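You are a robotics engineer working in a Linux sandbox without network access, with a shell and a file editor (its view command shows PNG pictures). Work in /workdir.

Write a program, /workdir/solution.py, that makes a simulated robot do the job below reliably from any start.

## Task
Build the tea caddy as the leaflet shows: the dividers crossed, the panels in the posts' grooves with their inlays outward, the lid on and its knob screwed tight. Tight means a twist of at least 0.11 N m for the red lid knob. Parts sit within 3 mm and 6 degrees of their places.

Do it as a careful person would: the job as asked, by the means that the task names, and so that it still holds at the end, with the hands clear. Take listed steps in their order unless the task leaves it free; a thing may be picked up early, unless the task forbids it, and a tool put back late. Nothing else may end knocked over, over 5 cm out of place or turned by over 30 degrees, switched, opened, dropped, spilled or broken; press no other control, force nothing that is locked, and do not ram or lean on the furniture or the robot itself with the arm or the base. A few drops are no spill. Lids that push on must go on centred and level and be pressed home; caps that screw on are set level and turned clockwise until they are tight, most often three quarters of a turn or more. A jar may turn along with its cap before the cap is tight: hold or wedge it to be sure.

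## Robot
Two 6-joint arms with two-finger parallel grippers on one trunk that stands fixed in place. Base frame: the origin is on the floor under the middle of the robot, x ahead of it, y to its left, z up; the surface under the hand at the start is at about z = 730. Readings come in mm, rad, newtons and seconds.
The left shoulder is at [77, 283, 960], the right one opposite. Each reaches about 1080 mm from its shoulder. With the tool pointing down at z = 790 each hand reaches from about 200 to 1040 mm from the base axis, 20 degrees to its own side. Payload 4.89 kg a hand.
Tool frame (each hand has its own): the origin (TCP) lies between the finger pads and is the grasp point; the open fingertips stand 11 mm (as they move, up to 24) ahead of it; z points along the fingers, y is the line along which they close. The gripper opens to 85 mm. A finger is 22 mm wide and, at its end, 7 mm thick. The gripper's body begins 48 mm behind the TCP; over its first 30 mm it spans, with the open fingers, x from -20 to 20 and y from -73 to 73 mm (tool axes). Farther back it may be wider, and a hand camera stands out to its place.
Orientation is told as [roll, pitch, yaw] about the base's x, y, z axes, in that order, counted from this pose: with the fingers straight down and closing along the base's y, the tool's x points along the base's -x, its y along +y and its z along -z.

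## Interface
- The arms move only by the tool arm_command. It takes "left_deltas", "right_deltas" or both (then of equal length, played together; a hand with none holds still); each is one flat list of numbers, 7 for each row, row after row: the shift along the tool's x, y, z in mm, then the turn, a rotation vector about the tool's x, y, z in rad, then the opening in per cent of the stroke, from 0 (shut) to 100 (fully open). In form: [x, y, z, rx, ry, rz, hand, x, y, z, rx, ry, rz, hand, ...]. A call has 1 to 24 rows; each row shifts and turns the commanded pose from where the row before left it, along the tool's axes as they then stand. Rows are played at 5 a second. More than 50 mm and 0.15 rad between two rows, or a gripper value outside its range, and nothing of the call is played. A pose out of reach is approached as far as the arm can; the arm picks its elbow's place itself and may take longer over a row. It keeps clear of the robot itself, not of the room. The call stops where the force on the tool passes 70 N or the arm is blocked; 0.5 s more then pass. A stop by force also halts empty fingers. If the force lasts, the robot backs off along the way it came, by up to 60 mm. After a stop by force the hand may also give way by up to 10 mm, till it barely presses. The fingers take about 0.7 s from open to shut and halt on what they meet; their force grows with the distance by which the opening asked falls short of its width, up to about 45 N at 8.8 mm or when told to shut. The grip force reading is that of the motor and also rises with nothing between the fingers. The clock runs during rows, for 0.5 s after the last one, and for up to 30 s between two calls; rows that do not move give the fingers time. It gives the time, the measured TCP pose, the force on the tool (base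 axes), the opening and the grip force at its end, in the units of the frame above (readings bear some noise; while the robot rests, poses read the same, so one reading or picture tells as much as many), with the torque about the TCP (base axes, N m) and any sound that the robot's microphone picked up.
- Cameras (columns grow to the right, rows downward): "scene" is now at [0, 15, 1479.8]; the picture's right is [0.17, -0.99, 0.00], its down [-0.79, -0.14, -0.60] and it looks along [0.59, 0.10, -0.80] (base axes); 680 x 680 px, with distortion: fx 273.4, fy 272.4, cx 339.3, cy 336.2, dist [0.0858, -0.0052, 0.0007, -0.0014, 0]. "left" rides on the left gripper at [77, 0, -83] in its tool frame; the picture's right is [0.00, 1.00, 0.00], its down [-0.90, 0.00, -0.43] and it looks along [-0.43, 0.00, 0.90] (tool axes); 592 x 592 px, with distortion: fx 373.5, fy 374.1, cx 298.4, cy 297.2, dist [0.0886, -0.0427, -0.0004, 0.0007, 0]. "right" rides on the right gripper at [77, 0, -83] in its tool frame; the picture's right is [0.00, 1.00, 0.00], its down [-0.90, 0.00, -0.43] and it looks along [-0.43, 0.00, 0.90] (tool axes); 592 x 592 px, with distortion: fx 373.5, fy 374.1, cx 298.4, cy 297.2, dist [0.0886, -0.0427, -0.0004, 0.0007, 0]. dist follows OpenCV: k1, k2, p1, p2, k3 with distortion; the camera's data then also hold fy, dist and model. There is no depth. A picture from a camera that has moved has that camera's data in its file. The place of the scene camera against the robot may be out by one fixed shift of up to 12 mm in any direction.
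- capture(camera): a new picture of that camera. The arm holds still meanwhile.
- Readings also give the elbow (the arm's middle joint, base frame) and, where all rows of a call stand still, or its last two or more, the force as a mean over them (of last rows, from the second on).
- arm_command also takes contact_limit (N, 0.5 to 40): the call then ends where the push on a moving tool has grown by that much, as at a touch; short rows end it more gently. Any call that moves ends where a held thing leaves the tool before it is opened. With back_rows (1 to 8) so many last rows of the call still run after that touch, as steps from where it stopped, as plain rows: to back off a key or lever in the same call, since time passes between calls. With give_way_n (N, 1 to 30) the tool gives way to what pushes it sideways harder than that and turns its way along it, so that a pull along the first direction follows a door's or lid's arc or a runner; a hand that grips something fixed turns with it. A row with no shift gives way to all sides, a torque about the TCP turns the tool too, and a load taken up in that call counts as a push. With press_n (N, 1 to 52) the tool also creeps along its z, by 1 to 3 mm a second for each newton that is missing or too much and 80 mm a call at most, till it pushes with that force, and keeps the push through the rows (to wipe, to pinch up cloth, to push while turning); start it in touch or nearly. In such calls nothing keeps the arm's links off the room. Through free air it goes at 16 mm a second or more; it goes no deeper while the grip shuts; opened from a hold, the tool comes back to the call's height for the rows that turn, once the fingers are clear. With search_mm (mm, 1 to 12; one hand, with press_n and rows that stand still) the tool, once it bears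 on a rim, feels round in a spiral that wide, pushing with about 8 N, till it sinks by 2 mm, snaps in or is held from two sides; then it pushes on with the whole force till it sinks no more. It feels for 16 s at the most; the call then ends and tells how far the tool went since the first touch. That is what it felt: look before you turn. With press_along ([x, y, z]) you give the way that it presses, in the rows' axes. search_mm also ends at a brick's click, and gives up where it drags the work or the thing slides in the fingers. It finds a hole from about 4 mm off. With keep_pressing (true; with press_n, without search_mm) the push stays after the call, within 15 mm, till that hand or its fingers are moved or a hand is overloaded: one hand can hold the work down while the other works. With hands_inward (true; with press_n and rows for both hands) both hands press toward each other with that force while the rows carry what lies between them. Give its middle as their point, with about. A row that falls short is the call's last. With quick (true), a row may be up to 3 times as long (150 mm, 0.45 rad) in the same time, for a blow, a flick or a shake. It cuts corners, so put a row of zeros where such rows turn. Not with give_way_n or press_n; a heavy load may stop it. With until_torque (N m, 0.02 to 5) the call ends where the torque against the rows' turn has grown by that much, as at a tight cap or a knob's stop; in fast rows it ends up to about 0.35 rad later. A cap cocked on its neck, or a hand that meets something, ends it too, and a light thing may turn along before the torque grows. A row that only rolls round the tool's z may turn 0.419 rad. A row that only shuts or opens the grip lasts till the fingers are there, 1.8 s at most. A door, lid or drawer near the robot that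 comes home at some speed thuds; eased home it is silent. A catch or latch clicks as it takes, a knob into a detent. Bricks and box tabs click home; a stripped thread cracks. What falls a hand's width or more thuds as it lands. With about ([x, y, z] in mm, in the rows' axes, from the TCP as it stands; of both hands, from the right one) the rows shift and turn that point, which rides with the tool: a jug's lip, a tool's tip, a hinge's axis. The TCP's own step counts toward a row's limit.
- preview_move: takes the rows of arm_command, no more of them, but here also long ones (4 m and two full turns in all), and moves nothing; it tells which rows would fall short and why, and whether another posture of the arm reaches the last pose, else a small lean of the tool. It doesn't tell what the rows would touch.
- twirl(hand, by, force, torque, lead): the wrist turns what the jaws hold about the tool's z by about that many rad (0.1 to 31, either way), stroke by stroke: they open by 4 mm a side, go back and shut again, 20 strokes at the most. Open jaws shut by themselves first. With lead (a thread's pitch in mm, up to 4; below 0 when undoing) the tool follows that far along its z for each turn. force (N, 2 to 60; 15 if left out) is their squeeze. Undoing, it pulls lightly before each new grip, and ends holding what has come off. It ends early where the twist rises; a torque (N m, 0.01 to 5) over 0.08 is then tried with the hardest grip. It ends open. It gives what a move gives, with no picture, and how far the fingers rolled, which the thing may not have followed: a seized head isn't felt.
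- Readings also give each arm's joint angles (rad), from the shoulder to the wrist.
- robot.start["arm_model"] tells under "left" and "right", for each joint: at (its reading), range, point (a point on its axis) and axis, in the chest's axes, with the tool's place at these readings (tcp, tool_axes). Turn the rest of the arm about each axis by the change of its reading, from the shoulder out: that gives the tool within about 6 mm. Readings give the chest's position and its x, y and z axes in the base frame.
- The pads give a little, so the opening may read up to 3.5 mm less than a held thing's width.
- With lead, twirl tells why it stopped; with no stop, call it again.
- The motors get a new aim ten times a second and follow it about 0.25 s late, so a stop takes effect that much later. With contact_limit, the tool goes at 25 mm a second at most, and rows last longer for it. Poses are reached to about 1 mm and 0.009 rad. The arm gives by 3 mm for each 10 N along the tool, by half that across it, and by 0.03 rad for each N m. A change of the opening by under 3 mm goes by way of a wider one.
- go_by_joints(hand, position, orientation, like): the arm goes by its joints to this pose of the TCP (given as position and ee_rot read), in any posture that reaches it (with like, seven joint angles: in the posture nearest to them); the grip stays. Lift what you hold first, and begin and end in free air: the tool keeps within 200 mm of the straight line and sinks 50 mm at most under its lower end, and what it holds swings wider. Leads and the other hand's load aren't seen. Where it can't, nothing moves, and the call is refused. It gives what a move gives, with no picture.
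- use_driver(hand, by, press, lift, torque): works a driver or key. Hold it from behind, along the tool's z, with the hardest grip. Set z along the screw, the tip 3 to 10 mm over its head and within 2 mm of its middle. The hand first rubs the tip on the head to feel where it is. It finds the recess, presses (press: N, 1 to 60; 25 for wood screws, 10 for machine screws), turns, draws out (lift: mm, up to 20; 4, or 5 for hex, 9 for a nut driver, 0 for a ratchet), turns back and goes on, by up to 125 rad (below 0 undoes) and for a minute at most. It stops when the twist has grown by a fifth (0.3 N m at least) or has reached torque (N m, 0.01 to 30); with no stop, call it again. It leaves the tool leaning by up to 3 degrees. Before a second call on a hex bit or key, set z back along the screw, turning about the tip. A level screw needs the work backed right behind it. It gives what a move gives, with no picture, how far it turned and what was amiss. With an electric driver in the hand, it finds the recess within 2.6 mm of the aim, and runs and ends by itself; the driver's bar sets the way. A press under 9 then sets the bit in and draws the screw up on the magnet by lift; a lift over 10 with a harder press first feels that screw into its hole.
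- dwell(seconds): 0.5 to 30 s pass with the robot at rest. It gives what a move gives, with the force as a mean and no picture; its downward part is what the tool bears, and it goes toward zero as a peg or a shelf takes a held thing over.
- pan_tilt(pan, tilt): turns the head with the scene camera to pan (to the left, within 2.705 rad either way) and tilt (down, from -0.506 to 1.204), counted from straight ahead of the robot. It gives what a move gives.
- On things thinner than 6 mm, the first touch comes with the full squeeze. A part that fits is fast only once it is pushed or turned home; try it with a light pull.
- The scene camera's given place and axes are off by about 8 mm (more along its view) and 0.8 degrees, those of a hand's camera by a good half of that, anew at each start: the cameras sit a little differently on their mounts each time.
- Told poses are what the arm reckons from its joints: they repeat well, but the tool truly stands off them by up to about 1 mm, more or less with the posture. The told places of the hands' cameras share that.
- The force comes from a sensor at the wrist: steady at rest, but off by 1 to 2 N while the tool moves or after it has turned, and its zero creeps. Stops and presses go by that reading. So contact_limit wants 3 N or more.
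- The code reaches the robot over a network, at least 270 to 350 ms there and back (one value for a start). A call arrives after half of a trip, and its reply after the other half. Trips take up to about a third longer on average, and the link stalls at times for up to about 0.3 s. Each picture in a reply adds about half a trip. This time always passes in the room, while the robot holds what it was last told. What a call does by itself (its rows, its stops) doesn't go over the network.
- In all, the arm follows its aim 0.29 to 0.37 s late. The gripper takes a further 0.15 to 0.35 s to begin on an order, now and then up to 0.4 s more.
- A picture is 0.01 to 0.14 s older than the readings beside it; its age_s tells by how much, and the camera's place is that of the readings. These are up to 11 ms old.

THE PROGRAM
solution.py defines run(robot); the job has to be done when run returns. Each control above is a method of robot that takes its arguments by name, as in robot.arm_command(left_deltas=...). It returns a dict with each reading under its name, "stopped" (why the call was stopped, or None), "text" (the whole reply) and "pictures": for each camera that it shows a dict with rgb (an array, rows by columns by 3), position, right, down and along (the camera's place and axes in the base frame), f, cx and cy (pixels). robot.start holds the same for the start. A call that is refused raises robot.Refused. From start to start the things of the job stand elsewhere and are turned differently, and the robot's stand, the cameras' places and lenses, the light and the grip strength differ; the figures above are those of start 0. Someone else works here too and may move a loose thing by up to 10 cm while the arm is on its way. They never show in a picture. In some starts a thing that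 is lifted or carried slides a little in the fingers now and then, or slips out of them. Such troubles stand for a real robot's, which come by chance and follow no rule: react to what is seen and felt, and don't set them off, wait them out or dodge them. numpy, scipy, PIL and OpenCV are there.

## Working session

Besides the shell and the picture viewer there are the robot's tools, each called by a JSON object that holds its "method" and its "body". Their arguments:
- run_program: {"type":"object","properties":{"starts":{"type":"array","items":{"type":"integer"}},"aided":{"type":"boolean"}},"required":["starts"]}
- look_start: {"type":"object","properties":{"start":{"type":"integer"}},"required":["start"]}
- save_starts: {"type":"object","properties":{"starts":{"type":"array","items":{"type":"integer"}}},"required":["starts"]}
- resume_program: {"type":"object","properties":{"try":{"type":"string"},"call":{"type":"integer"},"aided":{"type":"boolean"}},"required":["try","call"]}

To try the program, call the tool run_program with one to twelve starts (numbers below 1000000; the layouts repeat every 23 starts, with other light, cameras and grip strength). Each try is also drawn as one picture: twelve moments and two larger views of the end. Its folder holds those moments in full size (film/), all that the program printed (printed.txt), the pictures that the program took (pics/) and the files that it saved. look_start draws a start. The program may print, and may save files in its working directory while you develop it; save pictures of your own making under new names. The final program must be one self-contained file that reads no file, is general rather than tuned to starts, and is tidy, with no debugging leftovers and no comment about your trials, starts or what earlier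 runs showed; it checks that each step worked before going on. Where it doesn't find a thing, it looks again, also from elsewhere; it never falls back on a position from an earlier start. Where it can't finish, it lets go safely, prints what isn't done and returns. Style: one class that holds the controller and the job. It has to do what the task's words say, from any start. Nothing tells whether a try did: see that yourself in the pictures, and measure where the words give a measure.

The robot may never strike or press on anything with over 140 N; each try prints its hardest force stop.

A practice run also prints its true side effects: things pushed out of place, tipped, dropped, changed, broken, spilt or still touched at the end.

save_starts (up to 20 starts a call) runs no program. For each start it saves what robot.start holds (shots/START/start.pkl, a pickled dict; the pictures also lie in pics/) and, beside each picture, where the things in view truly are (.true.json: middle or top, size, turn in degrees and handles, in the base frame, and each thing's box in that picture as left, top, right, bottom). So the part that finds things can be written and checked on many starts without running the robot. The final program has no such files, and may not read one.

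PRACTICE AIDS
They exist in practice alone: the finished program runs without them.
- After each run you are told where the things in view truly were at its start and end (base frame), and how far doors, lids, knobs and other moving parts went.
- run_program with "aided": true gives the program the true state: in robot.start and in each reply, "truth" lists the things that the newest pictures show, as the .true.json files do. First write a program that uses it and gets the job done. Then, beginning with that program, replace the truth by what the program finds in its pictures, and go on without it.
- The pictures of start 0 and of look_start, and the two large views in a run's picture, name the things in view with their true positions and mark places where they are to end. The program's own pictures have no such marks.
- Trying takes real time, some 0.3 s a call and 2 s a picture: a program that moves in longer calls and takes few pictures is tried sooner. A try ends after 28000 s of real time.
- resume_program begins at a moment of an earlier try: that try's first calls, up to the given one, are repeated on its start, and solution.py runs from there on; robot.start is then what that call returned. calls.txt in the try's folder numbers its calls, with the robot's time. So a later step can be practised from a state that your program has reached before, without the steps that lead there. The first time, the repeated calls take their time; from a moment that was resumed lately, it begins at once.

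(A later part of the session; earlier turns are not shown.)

```bash
cd /workdir; cat src/f_plan.py src/e_look.py
```

```text
    # ------------------------------------------------------------ planning

    def strain(self, tools):
        """How awkward the TCP poses are; infinite where the arm or the grasp won't do."""
        low, high = arm_at(tools, self.side), arm_at(moved(tools, 100 * Z), self.side)
        able = low.able & high.able & (lean_of(tools) < 50 * DEGREE) & (abs(tools[..., 2, 1]) < 0.35)
        cost = (4 * lean_of(tools) + 0.2 * abs(low.roll) + 3 * np.maximum(abs(low.roll) - 2.6, 0)
                + 0.03 * np.maximum(high.reach - 785, 0))
        return np.where(able, cost, np.inf)

    def has_room(self, part, pose, grasp, width, margin):
        """Whether the hand, open and shut, is clear of everything with the part at this pose."""
        tool, solids = pose @ grasp, self.solids(part)
        spread, shut = tool @ finger_boxes(min(width + 2 * FINGER_PLAY, STROKE)), tool @ finger_boxes(width)
        hand, own = tool @ HAND_BOXES, pose @ part.shape.boxes
        floor, others, fingers = solids[:2], solids[2:], np.vstack([spread, shut])
        return (clearance(fingers, others, 5) > margin
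                and clearance(fingers, floor, 2) > 1 and clearance(np.vstack([spread, hand]), own, 2) > 1
                and clearance(np.vstack([hand, link_boxes(tool, self.side)]), solids) > 2 + 2 * margin)

    def holds(self, part, pose, options, final):
        """Those of the grasps that suit the part at this pose, with their costs.

        The choice gets more random each time the fingers miss the part.
        """
        tools = pose @ np.reshape([grip.pose for grip in options], (-1, 4, 4))
        level = abs(tools[:, 2, 1]) * [grip.width for grip in options] < 4
        keep = np.flatnonzero(level & (lean_of(tools) < (10 if final else 50) * DEGREE))
        options, tools = [options[i] for i in keep], tools[keep]
        if not options:
            return options, tools, np.zeros(0)
        tips = heights(tools[:, None] @ np.array([finger_boxes(grip.width)[0] for grip in options])[:, None])
        own = pose @ part.shape.boxes
        floor = heights(own)[0].min() - clearance(own, self.base.pose @ JIG.boxes[:2], 0)
        lift = np.maximum(floor + 1.7 - tips[0][:, 0], 0)
        tools = moved(tools, np.outer(lift, Z))
        anchors = np.array([grip.anchor for grip in options]) @ pose[:3, :3].T
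        costs = (self.strain(tools) + norm(anchors[:, :2], axis=1) / 20 - anchors[:, 2] / 30 + lift / 10
                 + [grip.width / 40 + self.random.uniform(0, 3 * part.misses) for grip in options])
        return options, inv(pose) @ tools, costs

    def moves(self, part, pose, targets, options, margin, final=False):
        """Ways to take the part from this pose to the targets, one for each target, best first."""
        options, grasps, costs = self.holds(part, pose, options, final)
        usable = np.argsort(costs)[:min(np.isfinite(costs).sum(), 150)]
        if not len(usable) or not len(targets):
            return
        tools = targets @ grasps[usable, None]
        total = costs[usable, None] + self.strain(tools)
        if final:
            total[lean_of(tools) > 10 * DEGREE] = np.inf
        free, served = {}, set()
        for flat in np.argsort(total, axis=None)[:min(np.isfinite(total).sum(), 3000)]:
            row, target = divmod(flat, len(targets))
            grasp, grip = grasps[usable[row]], options[usable[row]]
            if row not in free:
                free[row] = self.has_room(part, pose, grasp, grip.width, margin)
            if (free[row] and target not in served
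                    and self.has_room(part, targets[target], grasp, grip.width, margin)):
                served.add(target)
                yield Record(part=part, grasp=grasp, width=grip.width, least=grip.least,
                             target=targets[target], final=final, cost=total[row, target])

    def level_room(self, points):
        """How far the points are from the board's edge, or from the outskirts of the table."""
        local = placed(inv(self.base.pose), points)
        return np.minimum(abs(beyond(BOARD, local)), -beyond(TABLE, local) - 50)

    def room_round(self, bulk, solids, most):
        """How far a box is from other things and from steps in the ground."""
        level = self.level_room(placed(bulk, grid(*[np.linspace(-1, 1, 9)] * 3))).min()
        return min(level + 2, clearance(bulk[None], solids[2:], most))

    def rests(self, part, attitudes=None):
        """Poses in which the part can be put down for a while, on the roomiest places in reach."""
        half, solids, places = part.shape.half, self.solids(part), self.ground(20)
        reach = arm_at(frame(places + 60 * Z) @ DOWN, self.side).reach
        places, reach = places[abs(reach - 520) < 250], reach[abs(reach - 520) < 250]
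        room = [clearance(frame(place)[None] @ box(1, 1, (1, 70)), solids[2:], 90) for place in places]
        worth = np.minimum(room, self.level_room(places) + 20) - ((reach - 540) / 50) ** 2
        lying = np.array([frame(Z * (abs(turn[2, :3]) @ half), turn_of(turn))
                          for turn in attitudes or [UP[up] for up in part.shape.stands]])
        poses = []
        for _ in range(5):
            spot = places[worth.argmax()]
            worth[norm(places - spot, axis=1) < 70] = -np.inf
            if len(poses) < 50 * len(lying):
                poses += [pose for pose in frame(spot) @ products(spins(Z, 24), lying)
                          if self.room_round(pose @ box(*half), solids, 13) > 12]
        return np.reshape(poses, (-1, 4, 4))

    def plan(self, parts, goals):
        """The first move of the shortest chain that takes one of the parts to a goal, or None."""
        def turnovers(part, poses):
            """The least number of rests that the part needs to come to stand as at the goal."""
            upright = np.max(poses[..., 2, :3] @ goals[:, 2, :3].T, -1)
            flat = (part.kind in RACKS) & (abs(poses[..., 2, 1]) > 0.7)
            return np.where(flat, 2, np.round(1 - upright))

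        def first_move(part, pose, depth, margin):
            options = GRIPS[part.kind]
            if turnovers(part, pose) > depth:
                return None
            if not depth:
                options = [grip for grip in options if grip.final]
                return next(self.moves(part, pose, goals, options, margin, final=True), None)
            if id(part) not in rests:
                rests[id(part)] = self.rests(part)
            targets = rests[id(part)][turnovers(part, rests[id(part)]) < depth]
            for move in islice(self.moves(part, pose, targets, options, margin), 40 // depth):
                if first_move(part, move.target, depth - 1, margin):
                    return move
            return None

        rests = {}
        for depth, margin in product(range(4), (4, 1.5)):
            if found := [move for part in parts if (move := first_move(part, part.pose, depth, margin))]:
                return min(found, key=lambda move: move.cost)
        return None

    def plan_rescue(self, part):
        """A move that takes a leaning or hemmed-in part to free ground just as it lies, or None."""
        targets = self.rests(part, [part.pose])
        for depth, skew in product((1.2, 0.8, 0.4), SKEWS):
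            for move in self.moves(part, part.pose, targets, squeezes(part, skew, depth), 1.5):
                return move
        return None

    def plan_drag(self, part):
        """The TCP's poses on a straight way along which a fingertip can slide the part clear."""
        solids, bulk = self.solids(part), part.pose @ box(*part.shape.half)
        top = part.pose[:3, 3] + Z * np.min(part.shape.half / (abs(part.pose[2, :3]) + 1e-9))
        tools = frame(top) @ spins(Z, 12) @ DOWN @ frame(-fingertip(0) * Z)
        hand, options = np.vstack([finger_boxes(0), HAND_BOXES]), []
        for way in (self.base.pose @ spins(Z, 24))[:, :3, 0]:
            for length in range(10, 220, 10):
                if clearance(moved(bulk, length * way + 2 * Z)[None], solids) < -1:
                    break
                worth = self.room_round(moved(bulk, length * way - 3 * Z), solids, 35) - length / 20
                options.append((worth, np.outer(np.arange(0, length + 1, 5), way)))
        options = sorted((option for option in options if len(option[1]) > 5), key=lambda option: -option[0])
        for (_, shifts), tool in product(options[:60], tools[np.argsort(self.strain(tools))]):
            path = moved(tool, shifts)
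            if np.isfinite(self.strain(path)).all() and clearance(products(path[::2], hand), solids) > 1:
                return path
        raise Mishap(f"no way was found to grasp the {part.kind}")
    # ------------------------------------------------------------ looking

    def adopt(self, view):
        """Take the tool's pose from the view's."""
        tool, told = view.pose @ inv(CAMERA @ frame(self.mount[:3], self.mount[3:])), self.told_tool
        self.bias = tool[:3, 3] - told[:3, 3], turn_of(tool @ inv(told))
        view.fingers = tool @ finger_boxes(max(self.gap - 1.5, 0))
        if self.held:
            self.held.pose = tool @ self.held.grip

    def look(self, by_base=False):
        """A picture from where the hand is; by_base makes the base in it the measure of all."""
        picture = self.robot.capture(camera=self.hand)["pictures"][self.hand]
        view = self.make_view(picture, self.mount)
        self.adopt(view)
        if by_base:
            self.fit(self.base, [view], sway=3 * np.array(SWAY), radii=(5, 3, 2))
            self.adopt(view)
        self.grade(view)
        return view

    def bearing(self, point):
        """The direction from the shoulder to a point."""
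        return np.arctan2(point[1] - 420 * self.side, point[0] - 60)

    def look_at(self, point, distance, bearing, dip, subject=None, by_base=False):
        """A picture of a point, from as near to the wanted direction as the arm can get."""
        changes = grid(np.arange(-120, 121, 12) * DEGREE, np.arange(-24, 33, 8) * DEGREE, (1, 0.8, 1.25))
        changes = changes[np.argsort(abs(changes - (0, 0, 1)) @ (1, 1.5, 1.5))]
        tools = (frame(point, np.outer(bearing + changes[:, 0], Z))
                 @ frame(turn=np.outer(dip + changes[:, 1] - QUARTER, Y)) @ DOWN
                 @ frame(np.outer(-distance * changes[:, 2], Z), QUARTER * Z) @ inv(CAMERA))
        self.opening, solids = STROKE, self.solids(subject, self.base)
        tools = self.lifted(tools)
        arm = arm_at(tools, self.side)
        tools = tools[arm.able & (arm.reach < 795) & (abs(arm.roll) < 2.6) & (lean_of(tools) < 0.9)]
        for fussy, tool in product((bool(subject), False), tools):
            blocked = fussy and hidden(solids, (tool @ CAMERA)[:3, 3], point[None] + 10 * Z)[0]
            if not blocked and self.passable([tool]):
                self.travel(tool)
                return self.look(by_base)
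        raise Mishap("no viewpoint is in reach")

    def find_board(self):
        """Find the base with the head camera, choose the arm for the job and park the other."""
        picture = self.robot.start["pictures"]["scene"]
        for pan in (0.0, 0.6, -0.6, None):
            self.base.pose = self.board_in(self.make_view(picture, np.zeros(6)))
            if self.base.pose is not None:
                break
            if pan is None:
                raise Mishap("the work board was not found")
            for self.side in (1, -1):
                self.park()
            self.reading = self.robot.pan_tilt(pan=pan, tilt=0.9)
            picture = self.robot.capture(camera="scene")["pictures"]["scene"]
        self.side = -1 if self.base.pose[1, 3] > 0 else 1
        self.park()
        self.side = -self.side
        # Until the leaflet is found it may stand anywhere behind the board.
        self.leaflet.pose = self.base.pose @ frame((0, 240, TABLE_TOP)) @ np.diag([1.6, 1, 1, 1])

    def circle_base(self):
        """Views from all round the base, which fix its pose and the camera's mount."""
        views = []
        for turn, dip, distance in ((0, 65, 300), (-90, 82, 240), (-90, 48, 240), (0, 45, 240),
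                                    (90, 48, 240), (90, 82, 240)):
            middle = self.base.pose[:3, 3]
            view = self.look_at(middle, distance, self.bearing(middle) + turn * DEGREE, dip * DEGREE)
            seen = self.sight_base(view)
            if seen is not None and not views:
                self.base.pose = frame([*seen[:2, 3], middle[2]], turn_of(seen) * Z)
                seen = self.sight_base(view)
            if seen is not None:
                views.append(view)
        if len(views) < 4:
            raise Mishap("the hand camera does not show the base")
        self.calibrate(views)
        return views

    def sweep(self, turn=0):
        """Views of the whole table: where each aims and which way it looks, in the jig's frame."""
        aims = ((400, -50, 125), (210, -80, 125), (-20, -110, 115), (-255, -50, 115), (-255, 100, 130),
                (-220, 210, 170), (-20, 230, 150), (190, 210, 170), (400, 180, 160))
        yaw = turn_of(self.base.pose)[2]
        return [self.look_at(placed(self.base.pose, np.array([[x, y, 0]]))[0], 330,
                             yaw + (bearing + turn) * DEGREE, 55 * DEGREE) for x, y, bearing in aims]

    def take_stock(self, views):
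        """Find every part that is not built in yet."""
        self.find_leaflet(views)
        loose = [part for part in self.parts if not part.step]
        for part in loose:
            part.pose = None
        for part in loose:
            polls = self.polls(part, views)
            for search in (self.search_racks, self.search_ground, self.search_askew):
                if poses := search(part, polls, self.base.pose[:3, 3], 800):
                    self.recognise(part, polls, poses)
                    part.sure = search == self.search_racks
                    if part.seen:
                        break
                    part.pose = None

    def look_round(self):
        self.astray = None
        self.take_stock(self.sweep(self.random.uniform(-40, 40)))

    def side_views(self, part, distance, turn=0):
        place = part.pose[:3, 3]
        return [self.look_at(place, distance, self.bearing(place) + side * DEGREE, 52 * DEGREE, part)
                for side in (turn - 45, turn + 45)]

    def find_near(self, part):
        """Look closely at a part from two sides; if it has strayed, first from afar and from more."""
        rounds, views = [(190, 120, 0.25), (300, 250, np.inf), (190, 120, 0.25), (220, 80, 0.15)], []
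        for distance, within, enough in rounds[part is self.astray:]:
            known = part.pose
            views += self.side_views(part, distance, self.random.uniform(-40, 40) if views else 0)
            self.identify(part, views, within)
            part.sure = part.seen and part.quality > enough and gap_between(part.pose, known)[0] < 50
            if not part.seen:
                part.pose = known
            if part.sure or not part.seen and distance > 200:
                return

    def find(self, part):
        """Look for a part where it was, then where it may have fallen, then everywhere."""
        places, part.trail = [part.pose, *part.trail], []
        for part.pose in places:
            self.find_near(part)
            if part.sure:
                return
        self.look_round()
```

```bash
cd /workdir; cat src/b_models.py
```

```text
# ---------------------------------------------------------------- models of the things

# Each colour from light to shade: logarithms of green, red / green and blue / green, less the board's.
COLOURS = {
    "board": [(0.05, 0, 0), (-0.45, 0.01, -0.02)],
    "pale": [(0.5, 0.11, -0.12), (0.2, 0.16, -0.18), (-0.25, 0.19, -0.23)],
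    "paper": [(0.4, 0.08, -0.03), (0.05, 0.1, -0.05)],
    "dark": [(-0.45, 0.26, -0.12), (-0.8, 0.32, -0.19), (-1.2, 0.38, -0.27), (-1.8, 0.37, -0.25)],
    "green": [(-0.22, -0.16, -0.15), (-0.33, -0.28, -0.23)],
    "orange": [(-0.03, 0.4, -0.3), (-0.4, 0.47, -0.38), (-0.8, 0.52, -0.45)],
    "red": [(-0.45, 0.69, -0.18), (-0.8, 0.8, -0.25), (-1.3, 0.9, -0.35)],
    "yellow": [(0, 0.22, -0.7), (-0.7, 0.3, -0.8)],
    "black": [(-1, 0.04, -0.02), (-1.7, 0.07, -0.04)],
}
BEVEL = 0.15


def palette(*names):
    return np.isin(list(COLOURS), names)


def line(start, end, least=8, step=6.0):
    """Rows of a point and the direction there; short edges get more than their share."""
    start, end = np.asarray(start, float), np.asarray(end, float)
    count = least + int(norm(end - start) / step)
    points = start + np.outer((np.arange(count) + 0.5) / count, end - start)
    return np.hstack([points, np.tile(unit(end - start), (count, 1))])


def loop(corners):
    return np.vstack([line(a, b) for a, b in zip(corners, np.roll(corners, 1, 0))])


def square(half, z, x=0, y=0):
    return loop(placed(spins(Z, 4), np.array([[half, half, z]]))[:, 0] + (x, y, 0))


def ring(radius, z):
    around = spins(Z, max(8, int(3 * radius)))
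    return np.hstack([around[:, :3, 0] * radius + z * Z, around[:, :3, 1]])


def drum(radius, span):
    """Four boxes that together nearly fill a cylinder."""
    return list(spins(Z, 8)[:4] @ box(0.92 * radius, 0.38 * radius, span))


def ridges(boxes):
    """The outer edges of a body made of boxes."""
    boxes, found = np.array(boxes), []
    for solid, axis in product(boxes, range(3)):
        along, *across = np.roll(solid[:3, :3].T, -axis, 0)
        sides = grid((-1, 1), (-1, 1))
        outward = sides @ unit(np.array(across))
        for middle, out in zip(solid[:3, 3] + sides @ across, outward):
            edge = line(middle - along, middle + along)
            filled = sum(inside(boxes, edge[:, :3] + 0.05 * way) for way in outward)
            found.append(edge[filled == 1] - [*BEVEL * out, 0, 0, 0])
    return np.vstack(found)


def skin(profile):
    """Where a turned body of (radius, z) corners may show its outline.

    Rows of a point, the direction of the outline there and the normals on its two sides.
    """
    corners = np.insert(np.array(profile, float), 1, 0, axis=1)
    normals, rows = np.cross(Y, unit(np.diff(corners, axis=0))), []
    for corner, below, above in zip(corners[1:], normals, normals[1:]):
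        rows.append([corner, Y, below, above])
    for start, end, normal in zip(corners, corners[1:], normals):
        sides = placed(spins(Z, 144)[[1, -1]], normal[None])[:, 0]
        rows += [[row[:3], row[3:], *sides] for row in line(start, end, 1, 1.3)]
    return placed(spins(Z, 72), np.reshape(rows, (-1, 3))).reshape(-1, 12)


def model(boxes, edges=(), spots=(), curved=np.zeros((0, 12)), hues=(), **more):
    """spots: pairs of a colour and the points that show it, the most telling first.

    hues: further colours that the thing may seem to have.
    """
    colours = [list(COLOURS).index(name) for name, points in spots for _ in points]
    return Record(boxes=np.array(boxes), edges=np.vstack([np.zeros((0, 6)), *edges]), curved=curved,
                  spots=np.vstack([np.zeros((0, 3))] + [points for _, points in spots]),
                  colours=np.array(colours, int), hues=palette(*hues, *dict(spots)), **more)


def base_model():
    """The caddy's base. The middle of its top face is the origin of the whole jig."""
    spans = (-48, -21.75), (-16.25, 16.25), (21.75, 48)
    pads = [box(a, b, (0, 5)) for a in spans for b in spans]
    plate = [box(80, 80, (-16, 0))]
    edges = ridges(plate + pads)
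    holes = [square(6.25, 0, x, y) for x, y in grid((-60, 60), (-60, 60))]
    felt = (-44, -26, -11, 11, 26, 44)
    rim = placed(spins(Z, 4), grid((55, 76), (-76, -40, 0, 40), [0])).reshape(-1, 3)
    return model(plate + pads, [edges[edges[:, 2] > -1], *holes],
                 [("green", grid(felt, felt, [5])), ("dark", rim)])


BOARD_TOP, TABLE_TOP, RAIL_HEIGHT = -16.0, -25.0, 9.0
BOARD, TABLE = ((-400, 400), (-110, 190)), ((-660, 524), (-182, 420))
RACK_ROWS = (-65, 3, 71, 139)
RACKS = {"divider": Record(x=-325, length=12, gap=3.2, width=11),
         "panel": Record(x=-185, length=35, gap=4.2, width=12)}


def jig_model():
    """The table and the work board with its chocks, racks and sockets."""
    board = box(*BOARD, (TABLE_TOP, BOARD_TOP))
    fittings = list(spins(Z, 4) @ box((80, 90.5), 25, (BOARD_TOP, BOARD_TOP + 7)))
    fittings += [frame((x, 145, BOARD_TOP)) @ box(16, 16, (0, 11)) for x in (-90, -30, 30, 90)]
    for rack, y, side in product(RACKS.values(), RACK_ROWS, (-1, 1)):
        rail = box(rack.length, (side * rack.gap, side * rack.width), (0, RAIL_HEIGHT))
        fittings.append(frame((rack.x, y, BOARD_TOP)) @ rail)
    hues = [palette("pale"), palette("board")] + [palette("pale", "orange", "dark")] * len(fittings)
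    return Record(boxes=np.array([box(*TABLE, (TABLE_TOP - 30, TABLE_TOP)), board, *fittings]), hues=hues)


def leaflet_model():
    """A sheet that leans back from the middle of its foot line."""
    lean = frame(turn=-27 * DEGREE * X)
    face = placed(lean, grid((-200, -130, -60, 0, 60, 130, 200), [0], (8, 60, 140, 220, 285)))
    around = np.vstack([grid(np.linspace(-200, 200, 9), [-10], [0]), grid((-225, 225), (0, 20, 40), [0])])
    return model([lean @ box(225, (-5, 10), (0, 305)), box(225, (0, 193), (0, 2))],
                 spots=[("paper", face), ("pale", around)], hues=COLOURS)


FLIPS = frame(turn=np.pi * np.array([0 * X, X, Y, Z]))
UP = dict(zip(("z", "-z", "x", "-x", "y", "-y"),
              frame(turn=QUARTER * np.array([0 * X, 2 * X, -Y, Y, X, -X]))))
# A part is found with one of its rests up, as it is or as an alike; it is put down on its stands.
PLATE_RESTS = {"rests": ("z", "y", "x"), "stands": tuple(UP)}
# The attitudes of a part that is propped up by other things, short of its half turns.
ATTITUDES = products(products(spins(Z, 24), spins(Y, 12)[:4]), spins(Z, 12)[:6])


def divider_model():
    """Slots up; x runs along it and y through it."""
    prongs = (-55.5, -22), (-16, 16), (22, 55.5)
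    boxes = [box(55.5, 2.5, (-20, -0.4))] + [box(span, 2.5, (-0.4, 20)) for span in prongs]
    return model(boxes, [ridges(boxes)],
                 [("orange", grid((0, -53, -38, 38, 53), [0], (0, -17, -8, 8, 17)))], hues=("dark",),
                 half=np.array([55.5, 2.5, 20]), alike=FLIPS[:2], **PLATE_RESTS)


def panel_model():
    """The inlay is on the -y face."""
    boxes = [box(54.5, 3.5, 28)]
    inlay = loop(np.array([(32.3, -3.5, 0), (0, -3.5, 17), (-32.3, -3.5, 0), (0, -3.5, -17)]))
    spots = np.vstack([grid((0, -20, 20), [0], (24, -24)), grid((-42, 42, -52, 52), [0], (0, -25, 25))])
    return model(boxes, [ridges(boxes), inlay], [("pale", spots)], hues=("dark", "red", "orange"),
                 half=np.array([54.5, 3.5, 28]), alike=FLIPS[[0, 3]], **PLATE_RESTS)


def post_model():
    """Tenon down, grooves in the +x and +y faces."""
    body = (-23, 33)
    boxes = [box((-11, 5), (-11, 5), body), box((3.9, 11), (3.9, 11), body), box(6, 6, (-33, -23)),
             box((5, 11), (-11, -3.9), body), box((-11, -3.9), (5, 11), body)]
    spots = np.vstack([grid([0], [0], (0, -30)), grid((-8.5, 8.5), (-8.5, 8.5), (-20, -3, 14, 30))])
    return model(boxes, [ridges(boxes)], [("dark", spots)],
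                 half=np.array([11, 11, 33]), alike=products(FLIPS[:2], spins(Z, 4)), rests=("z", "x"),
                 stands=("z", "x", "-x", "y", "-y"))


def lid_model():
    """Cream triangles toward +x and -x; the thin stud on the boss is left out."""
    plate = [box(75, 75, (-10.75, -2)), box(48.5, 48.5, (-17.5, -10.75))]
    seams = [line((18 * a, 18 * b, -2), (60 * a, 60 * b, -2)) for a, b in grid((-1, 1), (-1, 1))]
    wedge = np.array([(45, 0, -2), (56, 0, -2), (56, 48, -2), (56, -48, -2), (36, 28, -2), (36, -28, -2)])
    wedges = placed(spins(Z, 4), wedge)
    rim = placed(spins(Z, 4), grid([67], (-67, -20, 20), [-2])).reshape(-1, 3)
    return model(plate + drum(22, (-2, 9.5)),
                 [ridges(plate[:1]), square(60, -2), ring(21.8, 9.3), *seams],
                 [("dark", [(16, 0, 9.5), *rim]), ("pale", np.vstack(wedges[::2])),
                  ("orange", np.vstack(wedges[1::2]))],
                 half=np.array([75, 75, 17.5]), alike=FLIPS[:1], rests=("z",), stands=("z",))


def knob_model():
    """Foot down."""
    profile = [(0, -14.9), (11, -14.9), (11, -12.3), (8.5, -9), (8.5, -6), (15, -1), (15, 9), (12, 13),
               (6, 14.8), (0, 15)]
    spots = np.vstack([[(0, 0, 3), (0, 0, 13)], ring(12.5, 4)[::5, :3], ring(7, -13)[::5, :3]])
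    boxes = drum(15, (-1, 9)) + drum(12, (-3.3, 13)) + drum(8.5, (-15, 14)) + drum(11, (-15, -12.3))
    return model(boxes, [ring(3.3, -15)], [("red", spots)], skin(profile),
                 half=np.array([15, 15, 15]), alike=FLIPS[:1], rests=("z", "-z", "x"), stands=("z", "x"))


BASE, JIG, LEAFLET = base_model(), jig_model(), leaflet_model()
PARTS = {"lid": lid_model(), "panel": panel_model(), "divider": divider_model(),
         "post": post_model(), "knob": knob_model()}
KNOB_SEAT = 26.0 * Z                              # the tight knob's middle in the lid's frame
THREAD, PITCH = 4.0, 1.0                          # how far the knob screws down, and its lead


def leaflet_step(name, kind, place, turn, alike, gates=()):
    """A part's poses on the base, and how high above them it must pass narrow openings."""
    poses = frame(turn=turn * QUARTER * Z) @ frame(place) @ alike
    return Record(name=name, kind=kind, poses=poses, gates=gates, crossing=len(gates) > 1)


STEPS = (
    [leaflet_step("a lower divider", "divider", (0, 19, 20), turn, FLIPS[[0, 3]], [5]) for turn in (0, 2)]
    + [leaflet_step("an upper divider", "divider", (0, 19, 20), turn, FLIPS[1:3], [40, 20, 5])
       for turn in (1, 3)]
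    + [leaflet_step("a post", "post", (-60, -60, 23), turn, FLIPS[:1], [10]) for turn in range(4)]
    + [leaflet_step("a panel", "panel", (0, -60, 28), turn, FLIPS[[0, 2]], [56]) for turn in (2, 0, 1, 3)]
    + [leaflet_step("the lid", "lid", (0, 0, 66.75), 0, FLIPS[[0, 3]], [7]),
       leaflet_step("the knob", "knob", 66.75 * Z + KNOB_SEAT, 0, spins(Z, 24))])


# ---------------------------------------------------------------- model of the robot

DOWN = frame(turn=np.pi * Y)
CAMERA = frame((77, 0, -83), -25.5 * DEGREE * Y) @ frame(turn=QUARTER * Z)
STROKE = 85.0
FINGER_PLAY = 7.0                                 # between an open finger and the part


def fingertip(gap):
    """How far the fingertips stand ahead of the TCP."""
    return 23.6 - 57.15 * (1 - np.cos(np.arcsin(gap / 114.3 - 0.11)))


def finger_boxes(gap):
    tip, half = fingertip(gap), gap / 2
    finger = np.array([box(11, (half, half + 7.5), (tip - 19, tip)),
                       box(11, (half, half + 14), (tip - 38, tip - 19)),
                       box(14, (half, half + 31), (tip - 58, tip - 38)),
                       box(20, (0, 63 + gap / 8), (-78, -48))])
    return products(spins(Z, 2), finger)


HAND_BOXES = np.array([box(38, 38, (-150, -66)), box(45, 45, (-295, -150)),
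                       box((-56, -30), 17, (-105, -66)), CAMERA @ box(23, 23, (-32, 1))])


def arm_at(tools, side):
    """The places of the arm's joints for TCP poses, and whether it can take them."""
    shoulder = np.array([60, 420 * side, 960.0])
    fingers, thumb = tools[..., :3, 2], tools[..., :3, 0]
    wrist = tools[..., :3, 3] - 242 * fingers
    out = wrist - shoulder
    radius = np.maximum(norm(out[..., :2], axis=-1), 135)
    heading = np.arctan2(out[..., 1], out[..., 0]) + side * np.arcsin(134 / radius)
    ahead = np.stack([np.cos(heading), np.sin(heading), 0 * heading], -1)
    across = np.cross(Z, ahead)
    link = np.cross(fingers, across)
    knuckle = wrist - 100 * unit(link)
    cuff = knuckle + 134 * side * across
    reach = norm(cuff - shoulder, axis=-1)
    rise = (np.arctan2(cuff[..., 2] - shoulder[2], dot(cuff - shoulder, ahead))
            + np.arccos(np.clip((425 ** 2 - 392 ** 2 + reach ** 2) / (850 * reach), -1, 1)))
    elbow = shoulder + 425 * (np.cos(rise)[..., None] * ahead + np.sin(rise)[..., None] * Z)
    roll = np.arctan2(dot(np.cross(link, thumb), fingers), -dot(link, thumb))
    folded = (reach < 160) | (radius < 260) | (rise > QUARTER + 0.55)
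    able = ~folded & (reach < 810) & (abs(roll) < 167 * DEGREE) & (norm(link, axis=-1) > 0.4)
    return Record(joints=(wrist, knuckle, cuff, elbow), heading=heading, roll=roll, reach=reach,
                  outward=unit(out * (1, 1, 0)), folded=folded, able=able)


def unfolded(tools, side):
    """The poses, drawn away from the shoulder where the elbow would swing out behind the robot."""
    for _ in range(40):
        arm = arm_at(tools, side)
        tools = moved(tools, 5 * arm.outward * arm.folded[..., None])
    return tools


def link_boxes(tool, side):
    """Boxes round the wrist and the forearm."""
    joints, boxes = arm_at(tool, side).joints, []
    for start, end in zip(joints, joints[1:]):
        way = unit(end - start)
        swing = np.cross(X, way)
        turn = unit(swing) * np.arctan2(norm(swing), way[0])
        boxes.append(frame(start, turn) @ box((-50, norm(end - start) + 50), 50, 50))
    return np.array(boxes)


def lean_of(tools):
    return np.arccos(np.clip(-tools[..., 2, 2], -1, 1))


def tool_line(start, end, side):
    """Poses in row-sized steps from start to end, the wrist rolling the way that it can."""
    def flat(tool):
        tilt = unit(np.cross(-Z, tool[:3, 2])) * lean_of(tool)
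        arm = arm_at(tool, side)
        yaw, near = turn_of(frame(turn=-tilt) @ tool @ DOWN)[2], arm.heading + arm.roll
        return np.array([*tool[:3, 3], *tilt[:2], near + (yaw - near + np.pi) % (2 * np.pi) - np.pi])

    a, b = flat(start), flat(end)
    count = int(max(norm((b - a)[:3]) / 42, norm((b - a)[3:]) / 0.125)) + 1
    steps = np.linspace(a, b, count + 1)[1:]
    return frame(steps[:, :3], steps[:, 3:] * (1, 1, 0)) @ frame(turn=steps[:, 5:] * Z) @ DOWN


def grips(width, closings, anchors, final=(), bite=8.0, angles=spins(Y, 24), least=None):
    """Grasps of one width: the TCP in the part's frame, from all round each closing line.

    The anchor lies between the pads, bite mm behind the fingertips. Only the anchors named in
    final serve to fit the part; all of them serve to move it or to turn it over. least is the
    width that is left if the part turns between the fingers.
    """
    around = products(closings, angles) @ frame((bite - fingertip(width)) * Z)
    return [Record(pose=frame(anchor) @ pose, width=width, least=least or width, final=index in final,
                   anchor=np.array(anchor))
            for index, anchor in enumerate(anchors) for pose in around]


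def squeezes(part, skew, depth):
    """Grasps across a leaning part with level fingers, whose tips go this deep below its middle."""
    half, upright = part.shape.half, frame(turn=-turn_of(part.pose))
    length = np.eye(3)[half.argmax()]
    heading = part.pose[:3, :3] @ length
    closings = upright @ frame(turn=(np.arctan2(heading[1], heading[0]) + skew) * Z) @ spins(Z, 2)
    width, height = 2 * (half * (1 - length)) @ abs(closings[0, :3, 1:3])
    if width > STROKE - 2 * FINGER_PLAY:
        return []
    return grips(width + 22 * abs(skew), closings, np.outer((0, -0.4, 0.4, -0.8, 0.8), half * length),
                 bite=depth * height / 2, least=2 * half.min())


def plate_grips(half):
    edge = grid((0, -15, 15, -30, 30, -45, 45), [0], (half[2] - 9, 9 - half[2]))
    return (grips(2 * half[1], spins(Z, 2), edge, final=(0, 1), angles=spins(Y, 48))
            + grips(2 * half[2], UP["y"] @ spins(Z, 2), grid((0, -25, 25, -48, 48), [0], [0]), bite=0))


GRIPS = {
    "divider": plate_grips(PARTS["divider"].half),
    "panel": plate_grips(PARTS["panel"].half),
    "post": (grips(22, spins(Z, 4), grid([0], [0], (22, 5, -12)), final=[0], bite=10)
             + grips(66, UP["y"] @ spins(Z, 2), [(0, 0, 0)])),
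    "lid": grips(44, spins(Z, 24), [(0, 0, 4)], final=[0], bite=3.5, angles=DOWN),
    "knob": grips(30, spins(Z, 24), [(0, 0, 4)], final=[0]),
}
```

```bash
cd /workdir; cat src/d0_class.py src/z_dbg.py
```

```text
# ---------------------------------------------------------------- the controller and the job

SURFACE = 730.0                                   # about the table's height
SWAY = (0.3, 0.3, 0.3, 0.001, 0.001, 0.001)       # error of a camera's told pose
TURN_STEP = 0.5 * DEGREE                          # the arm takes whole millimetres and half degrees
SKEWS = (0, 0.22, -0.22)                          # rad, by which shutting fingers may turn a part
TWIST = 0.17                                      # N m, to tighten the knob
HOPS = [0.12 * k ** 0.75 * np.array([np.cos(2.4 * k), np.sin(2.4 * k)]) for k in range(22)]   # a spiral


class Mishap(Exception):
    """A step did not go as planned."""


class CaddyBuilder:
    def __init__(self, robot):
        self.robot, self.reading = robot, robot.start
        self.random = np.random.default_rng(0)
        self.side, self.opening, self.held, self.astray = 1, STROKE, None, None
        self.mount, self.bias = np.zeros(6), np.zeros((2, 3))
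        self.board_tint = np.array([4.85, -0.02, -0.07])
        self.base = Record(shape=BASE, pose=None)
        self.leaflet = Record(shape=LEAFLET, pose=None)
        self.parts = [Record(kind=kind, shape=shape, pose=None, trail=[], sure=False, misses=0, step=None)
                      for kind, shape in PARTS.items() for _ in range(1 if kind in ("lid", "knob") else 4)]
        self.lid, self.knob = self.parts[0], self.parts[-1]

    # ------------------------------------------------------------ moving

    @property
    def hand(self):
        return "left" if self.side > 0 else "right"

    @property
    def gap(self):
        return float(np.clip(self.reading[self.hand + "_finger_gap"], 0, STROKE))

    @property
    def told_tool(self):
        turn = Rotation.from_euler("xyz", self.reading[self.hand + "_ee_rot"]).as_rotvec()
        return frame(self.reading[self.hand + "_position"], turn) @ DOWN

    @property
    def tool(self):
        """The TCP's pose, set right by the last picture."""
        return moved(self.told_tool, *self.bias)

    def play(self, poses, **options):
        """Lead the TCP through the poses; return why the arm stopped short, or None."""
        start = self.tool
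        steps = inv(np.array([start, *poses[:-1]])) @ np.array(poses)
        rows = np.column_stack([steps[:, :3, 3], turn_of(steps),
                                np.full(len(steps), 100 * self.opening / STROKE)])
        for first in range(0, len(rows), 24):
            deltas = {self.hand + "_deltas": rows[first:first + 24].ravel().tolist()}
            self.reading = self.robot.arm_command(**deltas, **options)
            if self.reading["stopped"]:
                break
        if self.held:
            self.held.pose = self.tool @ self.held.grip
            if self.gap < 0.6 * self.held.least:
                part, self.held = self.held, None
                ends = np.array([self.tool, start])[:, :2, 3]
                part.pose, *part.trail = frame(np.insert(ends, 2, self.base.pose[2, 3], 1), turn_of(part.pose))
                raise Mishap(f"the {part.kind} slipped out of the fingers")
        return self.reading["stopped"]

    def glide(self, poses):
        """A move through free air."""
        stopped = self.play(poses)
        if stopped:
            raise Mishap(stopped)

    def grip(self, opening):
        self.opening = float(np.clip(opening, 0, STROKE))
        self.play([self.tool])

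    def rise(self, height):
        count = int(height // 30) + 1
        self.glide(moved(self.tool, np.outer(np.ceil(np.arange(1, count + 1) * height / count), Z)))

    def lower(self, steps, limit):
        """Go down by these steps, in whole millimetres; return whether something was touched."""
        return bool(self.play(moved(self.tool, -np.outer(np.cumsum(steps), Z)), contact_limit=limit))

    def load(self):
        """The boxes of the hand and of what it holds, in the tool's frame."""
        held = [self.held.grip @ self.held.shape.boxes] if self.held else []
        return np.vstack([finger_boxes(self.gap), finger_boxes(self.opening), HAND_BOXES, *held])

    def lifted(self, tools):
        """The poses, raised where need be so that hand and load pass over every part."""
        tops = heights(self.solids(self.leaflet, self.held))[1]
        ceiling = max(tops.max(), self.base.pose[2, 3] + 55) + 18
        lowest = heights(tools[..., None, :, :] @ self.load())[0].min(-1)
        return moved(tools, np.maximum(ceiling - lowest, 0)[..., None] * Z)

    def passable(self, tools):
        leaflet, load = self.leaflet.pose @ LEAFLET.boxes, self.load()
        return all(clearance(np.vstack([tool @ load, link_boxes(tool, self.side)]), leaflet) > 4
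                   for tool in tools)

    def get_clear(self):
        height = self.lifted(self.tool)[2, 3] - self.tool[2, 3]
        if height > 3:
            self.rise(height)

    def travel(self, goal):
        """Go up, then over everything to above the goal, round the leaflet if need be."""
        self.get_clear()
        end = self.lifted(goal)
        middle = tool_line(self.tool, end, self.side)
        middle = middle[len(middle) // 2]
        detours = [[moved(middle, self.base.pose[:3, :3] @ (0, -aside, up))]
                   for aside, up in ((60, 0), (130, 0), (130, 120), (220, 120))]
        for detour in [[]] + detours:
            stations = [self.tool, *detour, end]
            path = np.vstack([tool_line(a, b, self.side) for a, b in zip(stations, stations[1:])])
            path = unfolded(self.lifted(path), self.side)
            if self.passable(path[:-1]):
                ahead = [self.tool, *path]
                return self.glide(np.vstack([tool_line(a, b, self.side) for a, b in zip(ahead, path)]))
        raise Mishap("there is no free way past the leaflet")

    def park(self):
        """Lift the hand and draw it back to its own side."""
        self.opening = STROKE
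        high = moved(self.tool, Z * max(0, 1080 - self.tool[2, 3]))
        rest = frame((450, 420 * self.side, 1080)) @ DOWN
        self.glide([*tool_line(self.tool, high, self.side), *tool_line(high, rest, self.side)])



# ---------------------------------------------------------------- development only
import pickle as _pk, time as _time, traceback as _tb
cv2.setNumThreads(1)
np.set_printoptions(precision=2, suppress=True, linewidth=220)
_LOG = [None]
_DEV, DROPS, ALL, MOCK = {}, {}, STEPS, False
def L(*a):
    print(*a, file=_LOG[0], flush=True)
class _Rec:
    def __init__(s, robot, keep=True):
        s._r, s.start, s.Refused, s.n, s.t = robot, robot.start, robot.Refused, 0, 0
        s._f = open('calls.pkl', 'wb') if keep else None
        if keep: _pk.dump(robot.start, s._f)
    def __getattr__(s, name):
        def call(**k):
            r = getattr(s._r, name)(**k); s.n += 1; s.t = r.get('time', s.t); s.truth = r.get('truth')
            if s._f: _pk.dump((name, k, r), s._f); s._f.flush()
            extra = [l for l in r.get('text', '').split('\n') if l and not l.startswith(('left', 'right', 'time', 'chest', 'head', 'stopped', 'truth', 'pic'))]
            if name != 'capture' and (extra or name == 'twirl'): L('      #%d %s' % (s.n, name), r.get('stopped'), extra[:4])
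            return r
        return call
class Dbg(CaddyBuilder):
    def rel(s, T, G=None):
        D = inv(s.base.pose if G is None else G) @ T
        return '%s %s' % (D[:3, 3].round(2), (turn_of(D) / DEGREE).round(2))
    def tag(s): return '#%d t%.0f cpu%.0f' % (s.robot.n, s.robot.t, _time.process_time())
    def play(s, poses, **o):
        try: r = super().play(poses, **o)
        finally:
            rd = s.reading
            if 'contact_limit' in o or rd['stopped']:
                L('     ', s.tag(), 'play', len(poses), o, 'F', rd[s.hand + '_force'], 'gap', s.gap, (rd['stopped'] or '')[:70], 'held ' + s.rel(s.held.pose, s.G) if s.held and hasattr(s, 'G') else 'tool ' + s.rel(s.tool, poses[-1]))
        return r
    def look(s, by_base=False):
        v = super().look(by_base); v.n = s.robot.n
        if by_base: L('     ', s.tag(), 'sway', v.sway * [1, 1, 1, 1e3, 1e3, 1e3])
        return v
    def tr(s, part):
        T = [t for t in getattr(s.robot, 'truth', None) or [] if part.kind in t['name'] and ('knob' in t['name']) == (part.kind == 'knob')]
        if not T or part.pose is None: return ''
        t = min(T, key=lambda t: norm(part.pose[:3, 3] - t['centre']))
        return 'TRUTH d %s yaw %s tilt %s' % ((part.pose[:3, 3] - t['centre']).round(1), t['yaw'], t['tilt'])
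    def fit(s, thing, views, *a, **k):
        r = super().fit(thing, views, *a, **k); s.sc = r; return r
    def track(s, part, view, *a):
        b = part.pose; r = super().track(part, view, *a); n = len(s.outline(part, view))
        L('    ', s.tag(), 'track', part.kind, s.rel(part.pose, b), 'seen', part.seen, 'SHIFT' * int(r), 'n', n, 'q %.2f' % (edge_score(view, smooth(view), part.pose[None], s.outline(part, view))[0] / max(n, 1)), s.tr(part))
        s.snap(part, [view], b); return r
    def snap(s, part, views, before=None):
        if s.robot._f:
            with open('fits.pkl', 'ab') as f:
                _pk.dump([(v.n, part.kind, project(v, placed(part.pose, s.outline(part, v)[:, :3])).astype(np.float32), project(v, placed(s.base.pose, s.outline(s.base, v)[:, :3])).astype(np.float32)) for v in views], f)
    def recognise(s, part, polls, poses):
        super().recognise(part, polls, poses); views = [p.view for p in polls]
        V = sorted(views, key=lambda v: -len(s.outline(part, v)))[:4]; n = sum(len(s.outline(part, v)) for v in V); q = sum(edge_score(v, smooth(v), part.pose[None], s.outline(part, v))[0] for v in V) / max(n, 1)
        L('    ', s.tag(), 'recognise', part.kind, len(poses), s.rel(part.pose), 'up', part.pose[2, :3], 'seen', part.seen, 'q %.2f c %.2f' % (q, colour_score(part.shape, part.pose[None], polls)[0]), s.tr(part))
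        if len(views) < 7: s.snap(part, views)
    def calibrate(s, views):
        super().calibrate(views); L(s.tag(), 'calib', s.base.pose[:3, 3], turn_of(s.base.pose) / DEGREE, s.mount * [1, 1, 1, 1e3, 1e3, 1e3], 'sway', np.abs([v.sway for v in views]).max(0) * [1, 1, 1, 1e3, 1e3, 1e3])
    def take_stock(s, views):
        super().take_stock(views); L(s.tag(), 'stock: missing', [p.kind for p in s.parts if p.pose is None], 'leaflet', (inv(s.base.pose) @ s.leaflet.pose)[:2, 3])
    def pick(s, m):
        t = m.part.pose @ m.grasp; g = m.target @ m.grasp
        L('  ', s.tag(), 'pick', m.part.kind, s.rel(m.part.pose), 'final' if m.final else 'REST ' + s.rel(m.target), 'w', m.width, 'tcp', m.grasp[:3, 3].round(), 'lean %.0f>%.0f roll %.0f>%.0f reach %.0f>%.0f' % (lean_of(t) / DEGREE, lean_of(g) / DEGREE, arm_at(t, s.side).roll / DEGREE, arm_at(g, s.side).roll / DEGREE, arm_at(t, s.side).reach, arm_at(g, s.side).reach))
        s.picks = getattr(s, 'picks', 0) + 1; super().pick(m); L('     ', s.tag(), 'gap', s.gap)
    def bring(s, goal, *a):
        s.G = goal; return super().bring(goal, *a)
    def put_down(s, goal):
        s.G = goal; return super().put_down(goal)
    def drag(s, part):
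        L('  ', s.tag(), 'DRAG', part.kind, s.rel(part.pose)); super().drag(part); L('  ', s.tag(), 'dragged to', s.rel(part.pose))
    def settle(s, part, views, *a, **k):
        b = part.pose; r = super().settle(part, views, *a, **k)
        if part is s.lid and s.held is s.knob: L('    ', s.tag(), 'lid test', s.rel(part.pose, b), s.tr(part)); s.snap(part, views)
        return r
    def plan(s, parts, goals):
        t = _time.process_time(); m = super().plan(parts, goals)
        if m is None or _time.process_time() - t > 3: L('  ', s.tag(), 'plan', m is not None, '%.0fs' % (_time.process_time() - t))
        return m
    def plan_rescue(s, part):
        m = super().plan_rescue(part); L('  ', s.tag(), 'RESCUE', m is not None); return m
    def travel(s, goal):
        n = getattr(s, 'stepno', -1)
        if s.held and n in DROPS and not MOCK:
            f = DROPS.pop(n); s.get_clear(); end = s.lifted(goal); path = tool_line(s.tool, moved(s.tool, (end[:3, 3] - s.tool[:3, 3]) * f[0] + s.base.pose[:3, :3] @ (*f[1:], 0)), s.side)
            s.glide(path); L('  ', s.tag(), 'TEST DROP at', s.rel(s.held.pose)); h, s.held = s.held, None
            s.opening = s.gap + 12; s.glide(tool_line(s.tool, moved(s.tool, unit((end[:3, 3] - s.tool[:3, 3]) * (1, 1, 0)) * 45), s.side)); s.grip(0); s.held = h
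        super().travel(goal)
    def insert(s, goal, step):
        s.G = goal; return super().insert(goal, step)
    def seat(s, goal):
        super().seat(goal); L('    ', s.tag(), 'seated', s.rel(s.held.pose, goal))
    def align(s, goal, h, tries=4):
        n = s.robot.n; super().align(goal, h, tries)
        low = np.array([[0, 0, -np.sign(goal[2, 2]) * s.held.shape.half[2]]])
        L('     ', s.tag(), 'align', s.robot.n - n, s.rel(s.held.pose, s.G), 'foot', placed(inv(s.G) @ s.held.pose, low)[0, :2], 'aim', (inv(s.G) @ goal)[:2, 3])
    def check(s, part, goal):
        try: super().check(part, goal)
        finally: L('    ', s.tag(), 'check', s.rel(part.pose, goal), part.seen)
    def install(s, step):
        s.stepno = next(i for i, t in enumerate(ALL) if t is step); L(s.tag(), '==', s.stepno, step.name)
        if s.stepno > _DEV.get('upto', 99): raise Mishap('dev end')
        super().install(step)
    def build(s):
        try: super().build()
        except Exception: L(_tb.format_exc()); raise
    def advance(s, step):
        try: super().advance(step)
        except Exception as e:
            L('  ', s.tag(), 'MISHAP', repr(e)); raise
    def make_view(s, picture, mount):
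        if s.robot._f:
            with open('state.pkl', 'ab') as f: _pk.dump((s.robot.n, s.side, s.mount, s.base.pose, s.leaflet.pose, s.board_tint, [(p.kind, p.pose, p is s.held, getattr(p, 'first_grip', None), p.step and p.step.name) for p in s.parts]), f)
        return super().make_view(picture, mount)
def run(robot, keep=True, log='log.txt'):
    _LOG[0] = open(log, 'w')
    _DEV.update(_DEVS.get('%.0f' % robot.start['left_position'][0], _DEVS.get('any', {}))); DROPS.update({int(k): v for k, v in _DEV.get('drops', {}).items()}); L('dev', _DEV)
    if _DEV.get('random'):
        g = np.random.default_rng(int(abs(robot.start['left_position'][0]) * 10))
        for k in [*g.choice(4, 2, replace=False), *g.choice([8, 9, 10, 11], 2, replace=False), g.choice([4, 5, 6, 7])][:_DEV['random']]:
            DROPS[int(k)] = [float(round(g.choice([g.uniform(0, 0.15), g.uniform(0, 1), g.uniform(0.85, 1)], p=[.4, .45, .15]), 2)), 0, 0]
        L(DROPS)
    b = Dbg(_Rec(robot, keep))
    try: b.run()
    except Exception:
        L(_tb.format_exc()); print(_tb.format_exc()[-300:])
    L(b.tag(), 'END', [st.name for st in STEPS if not b.done(st)])
    return b
```

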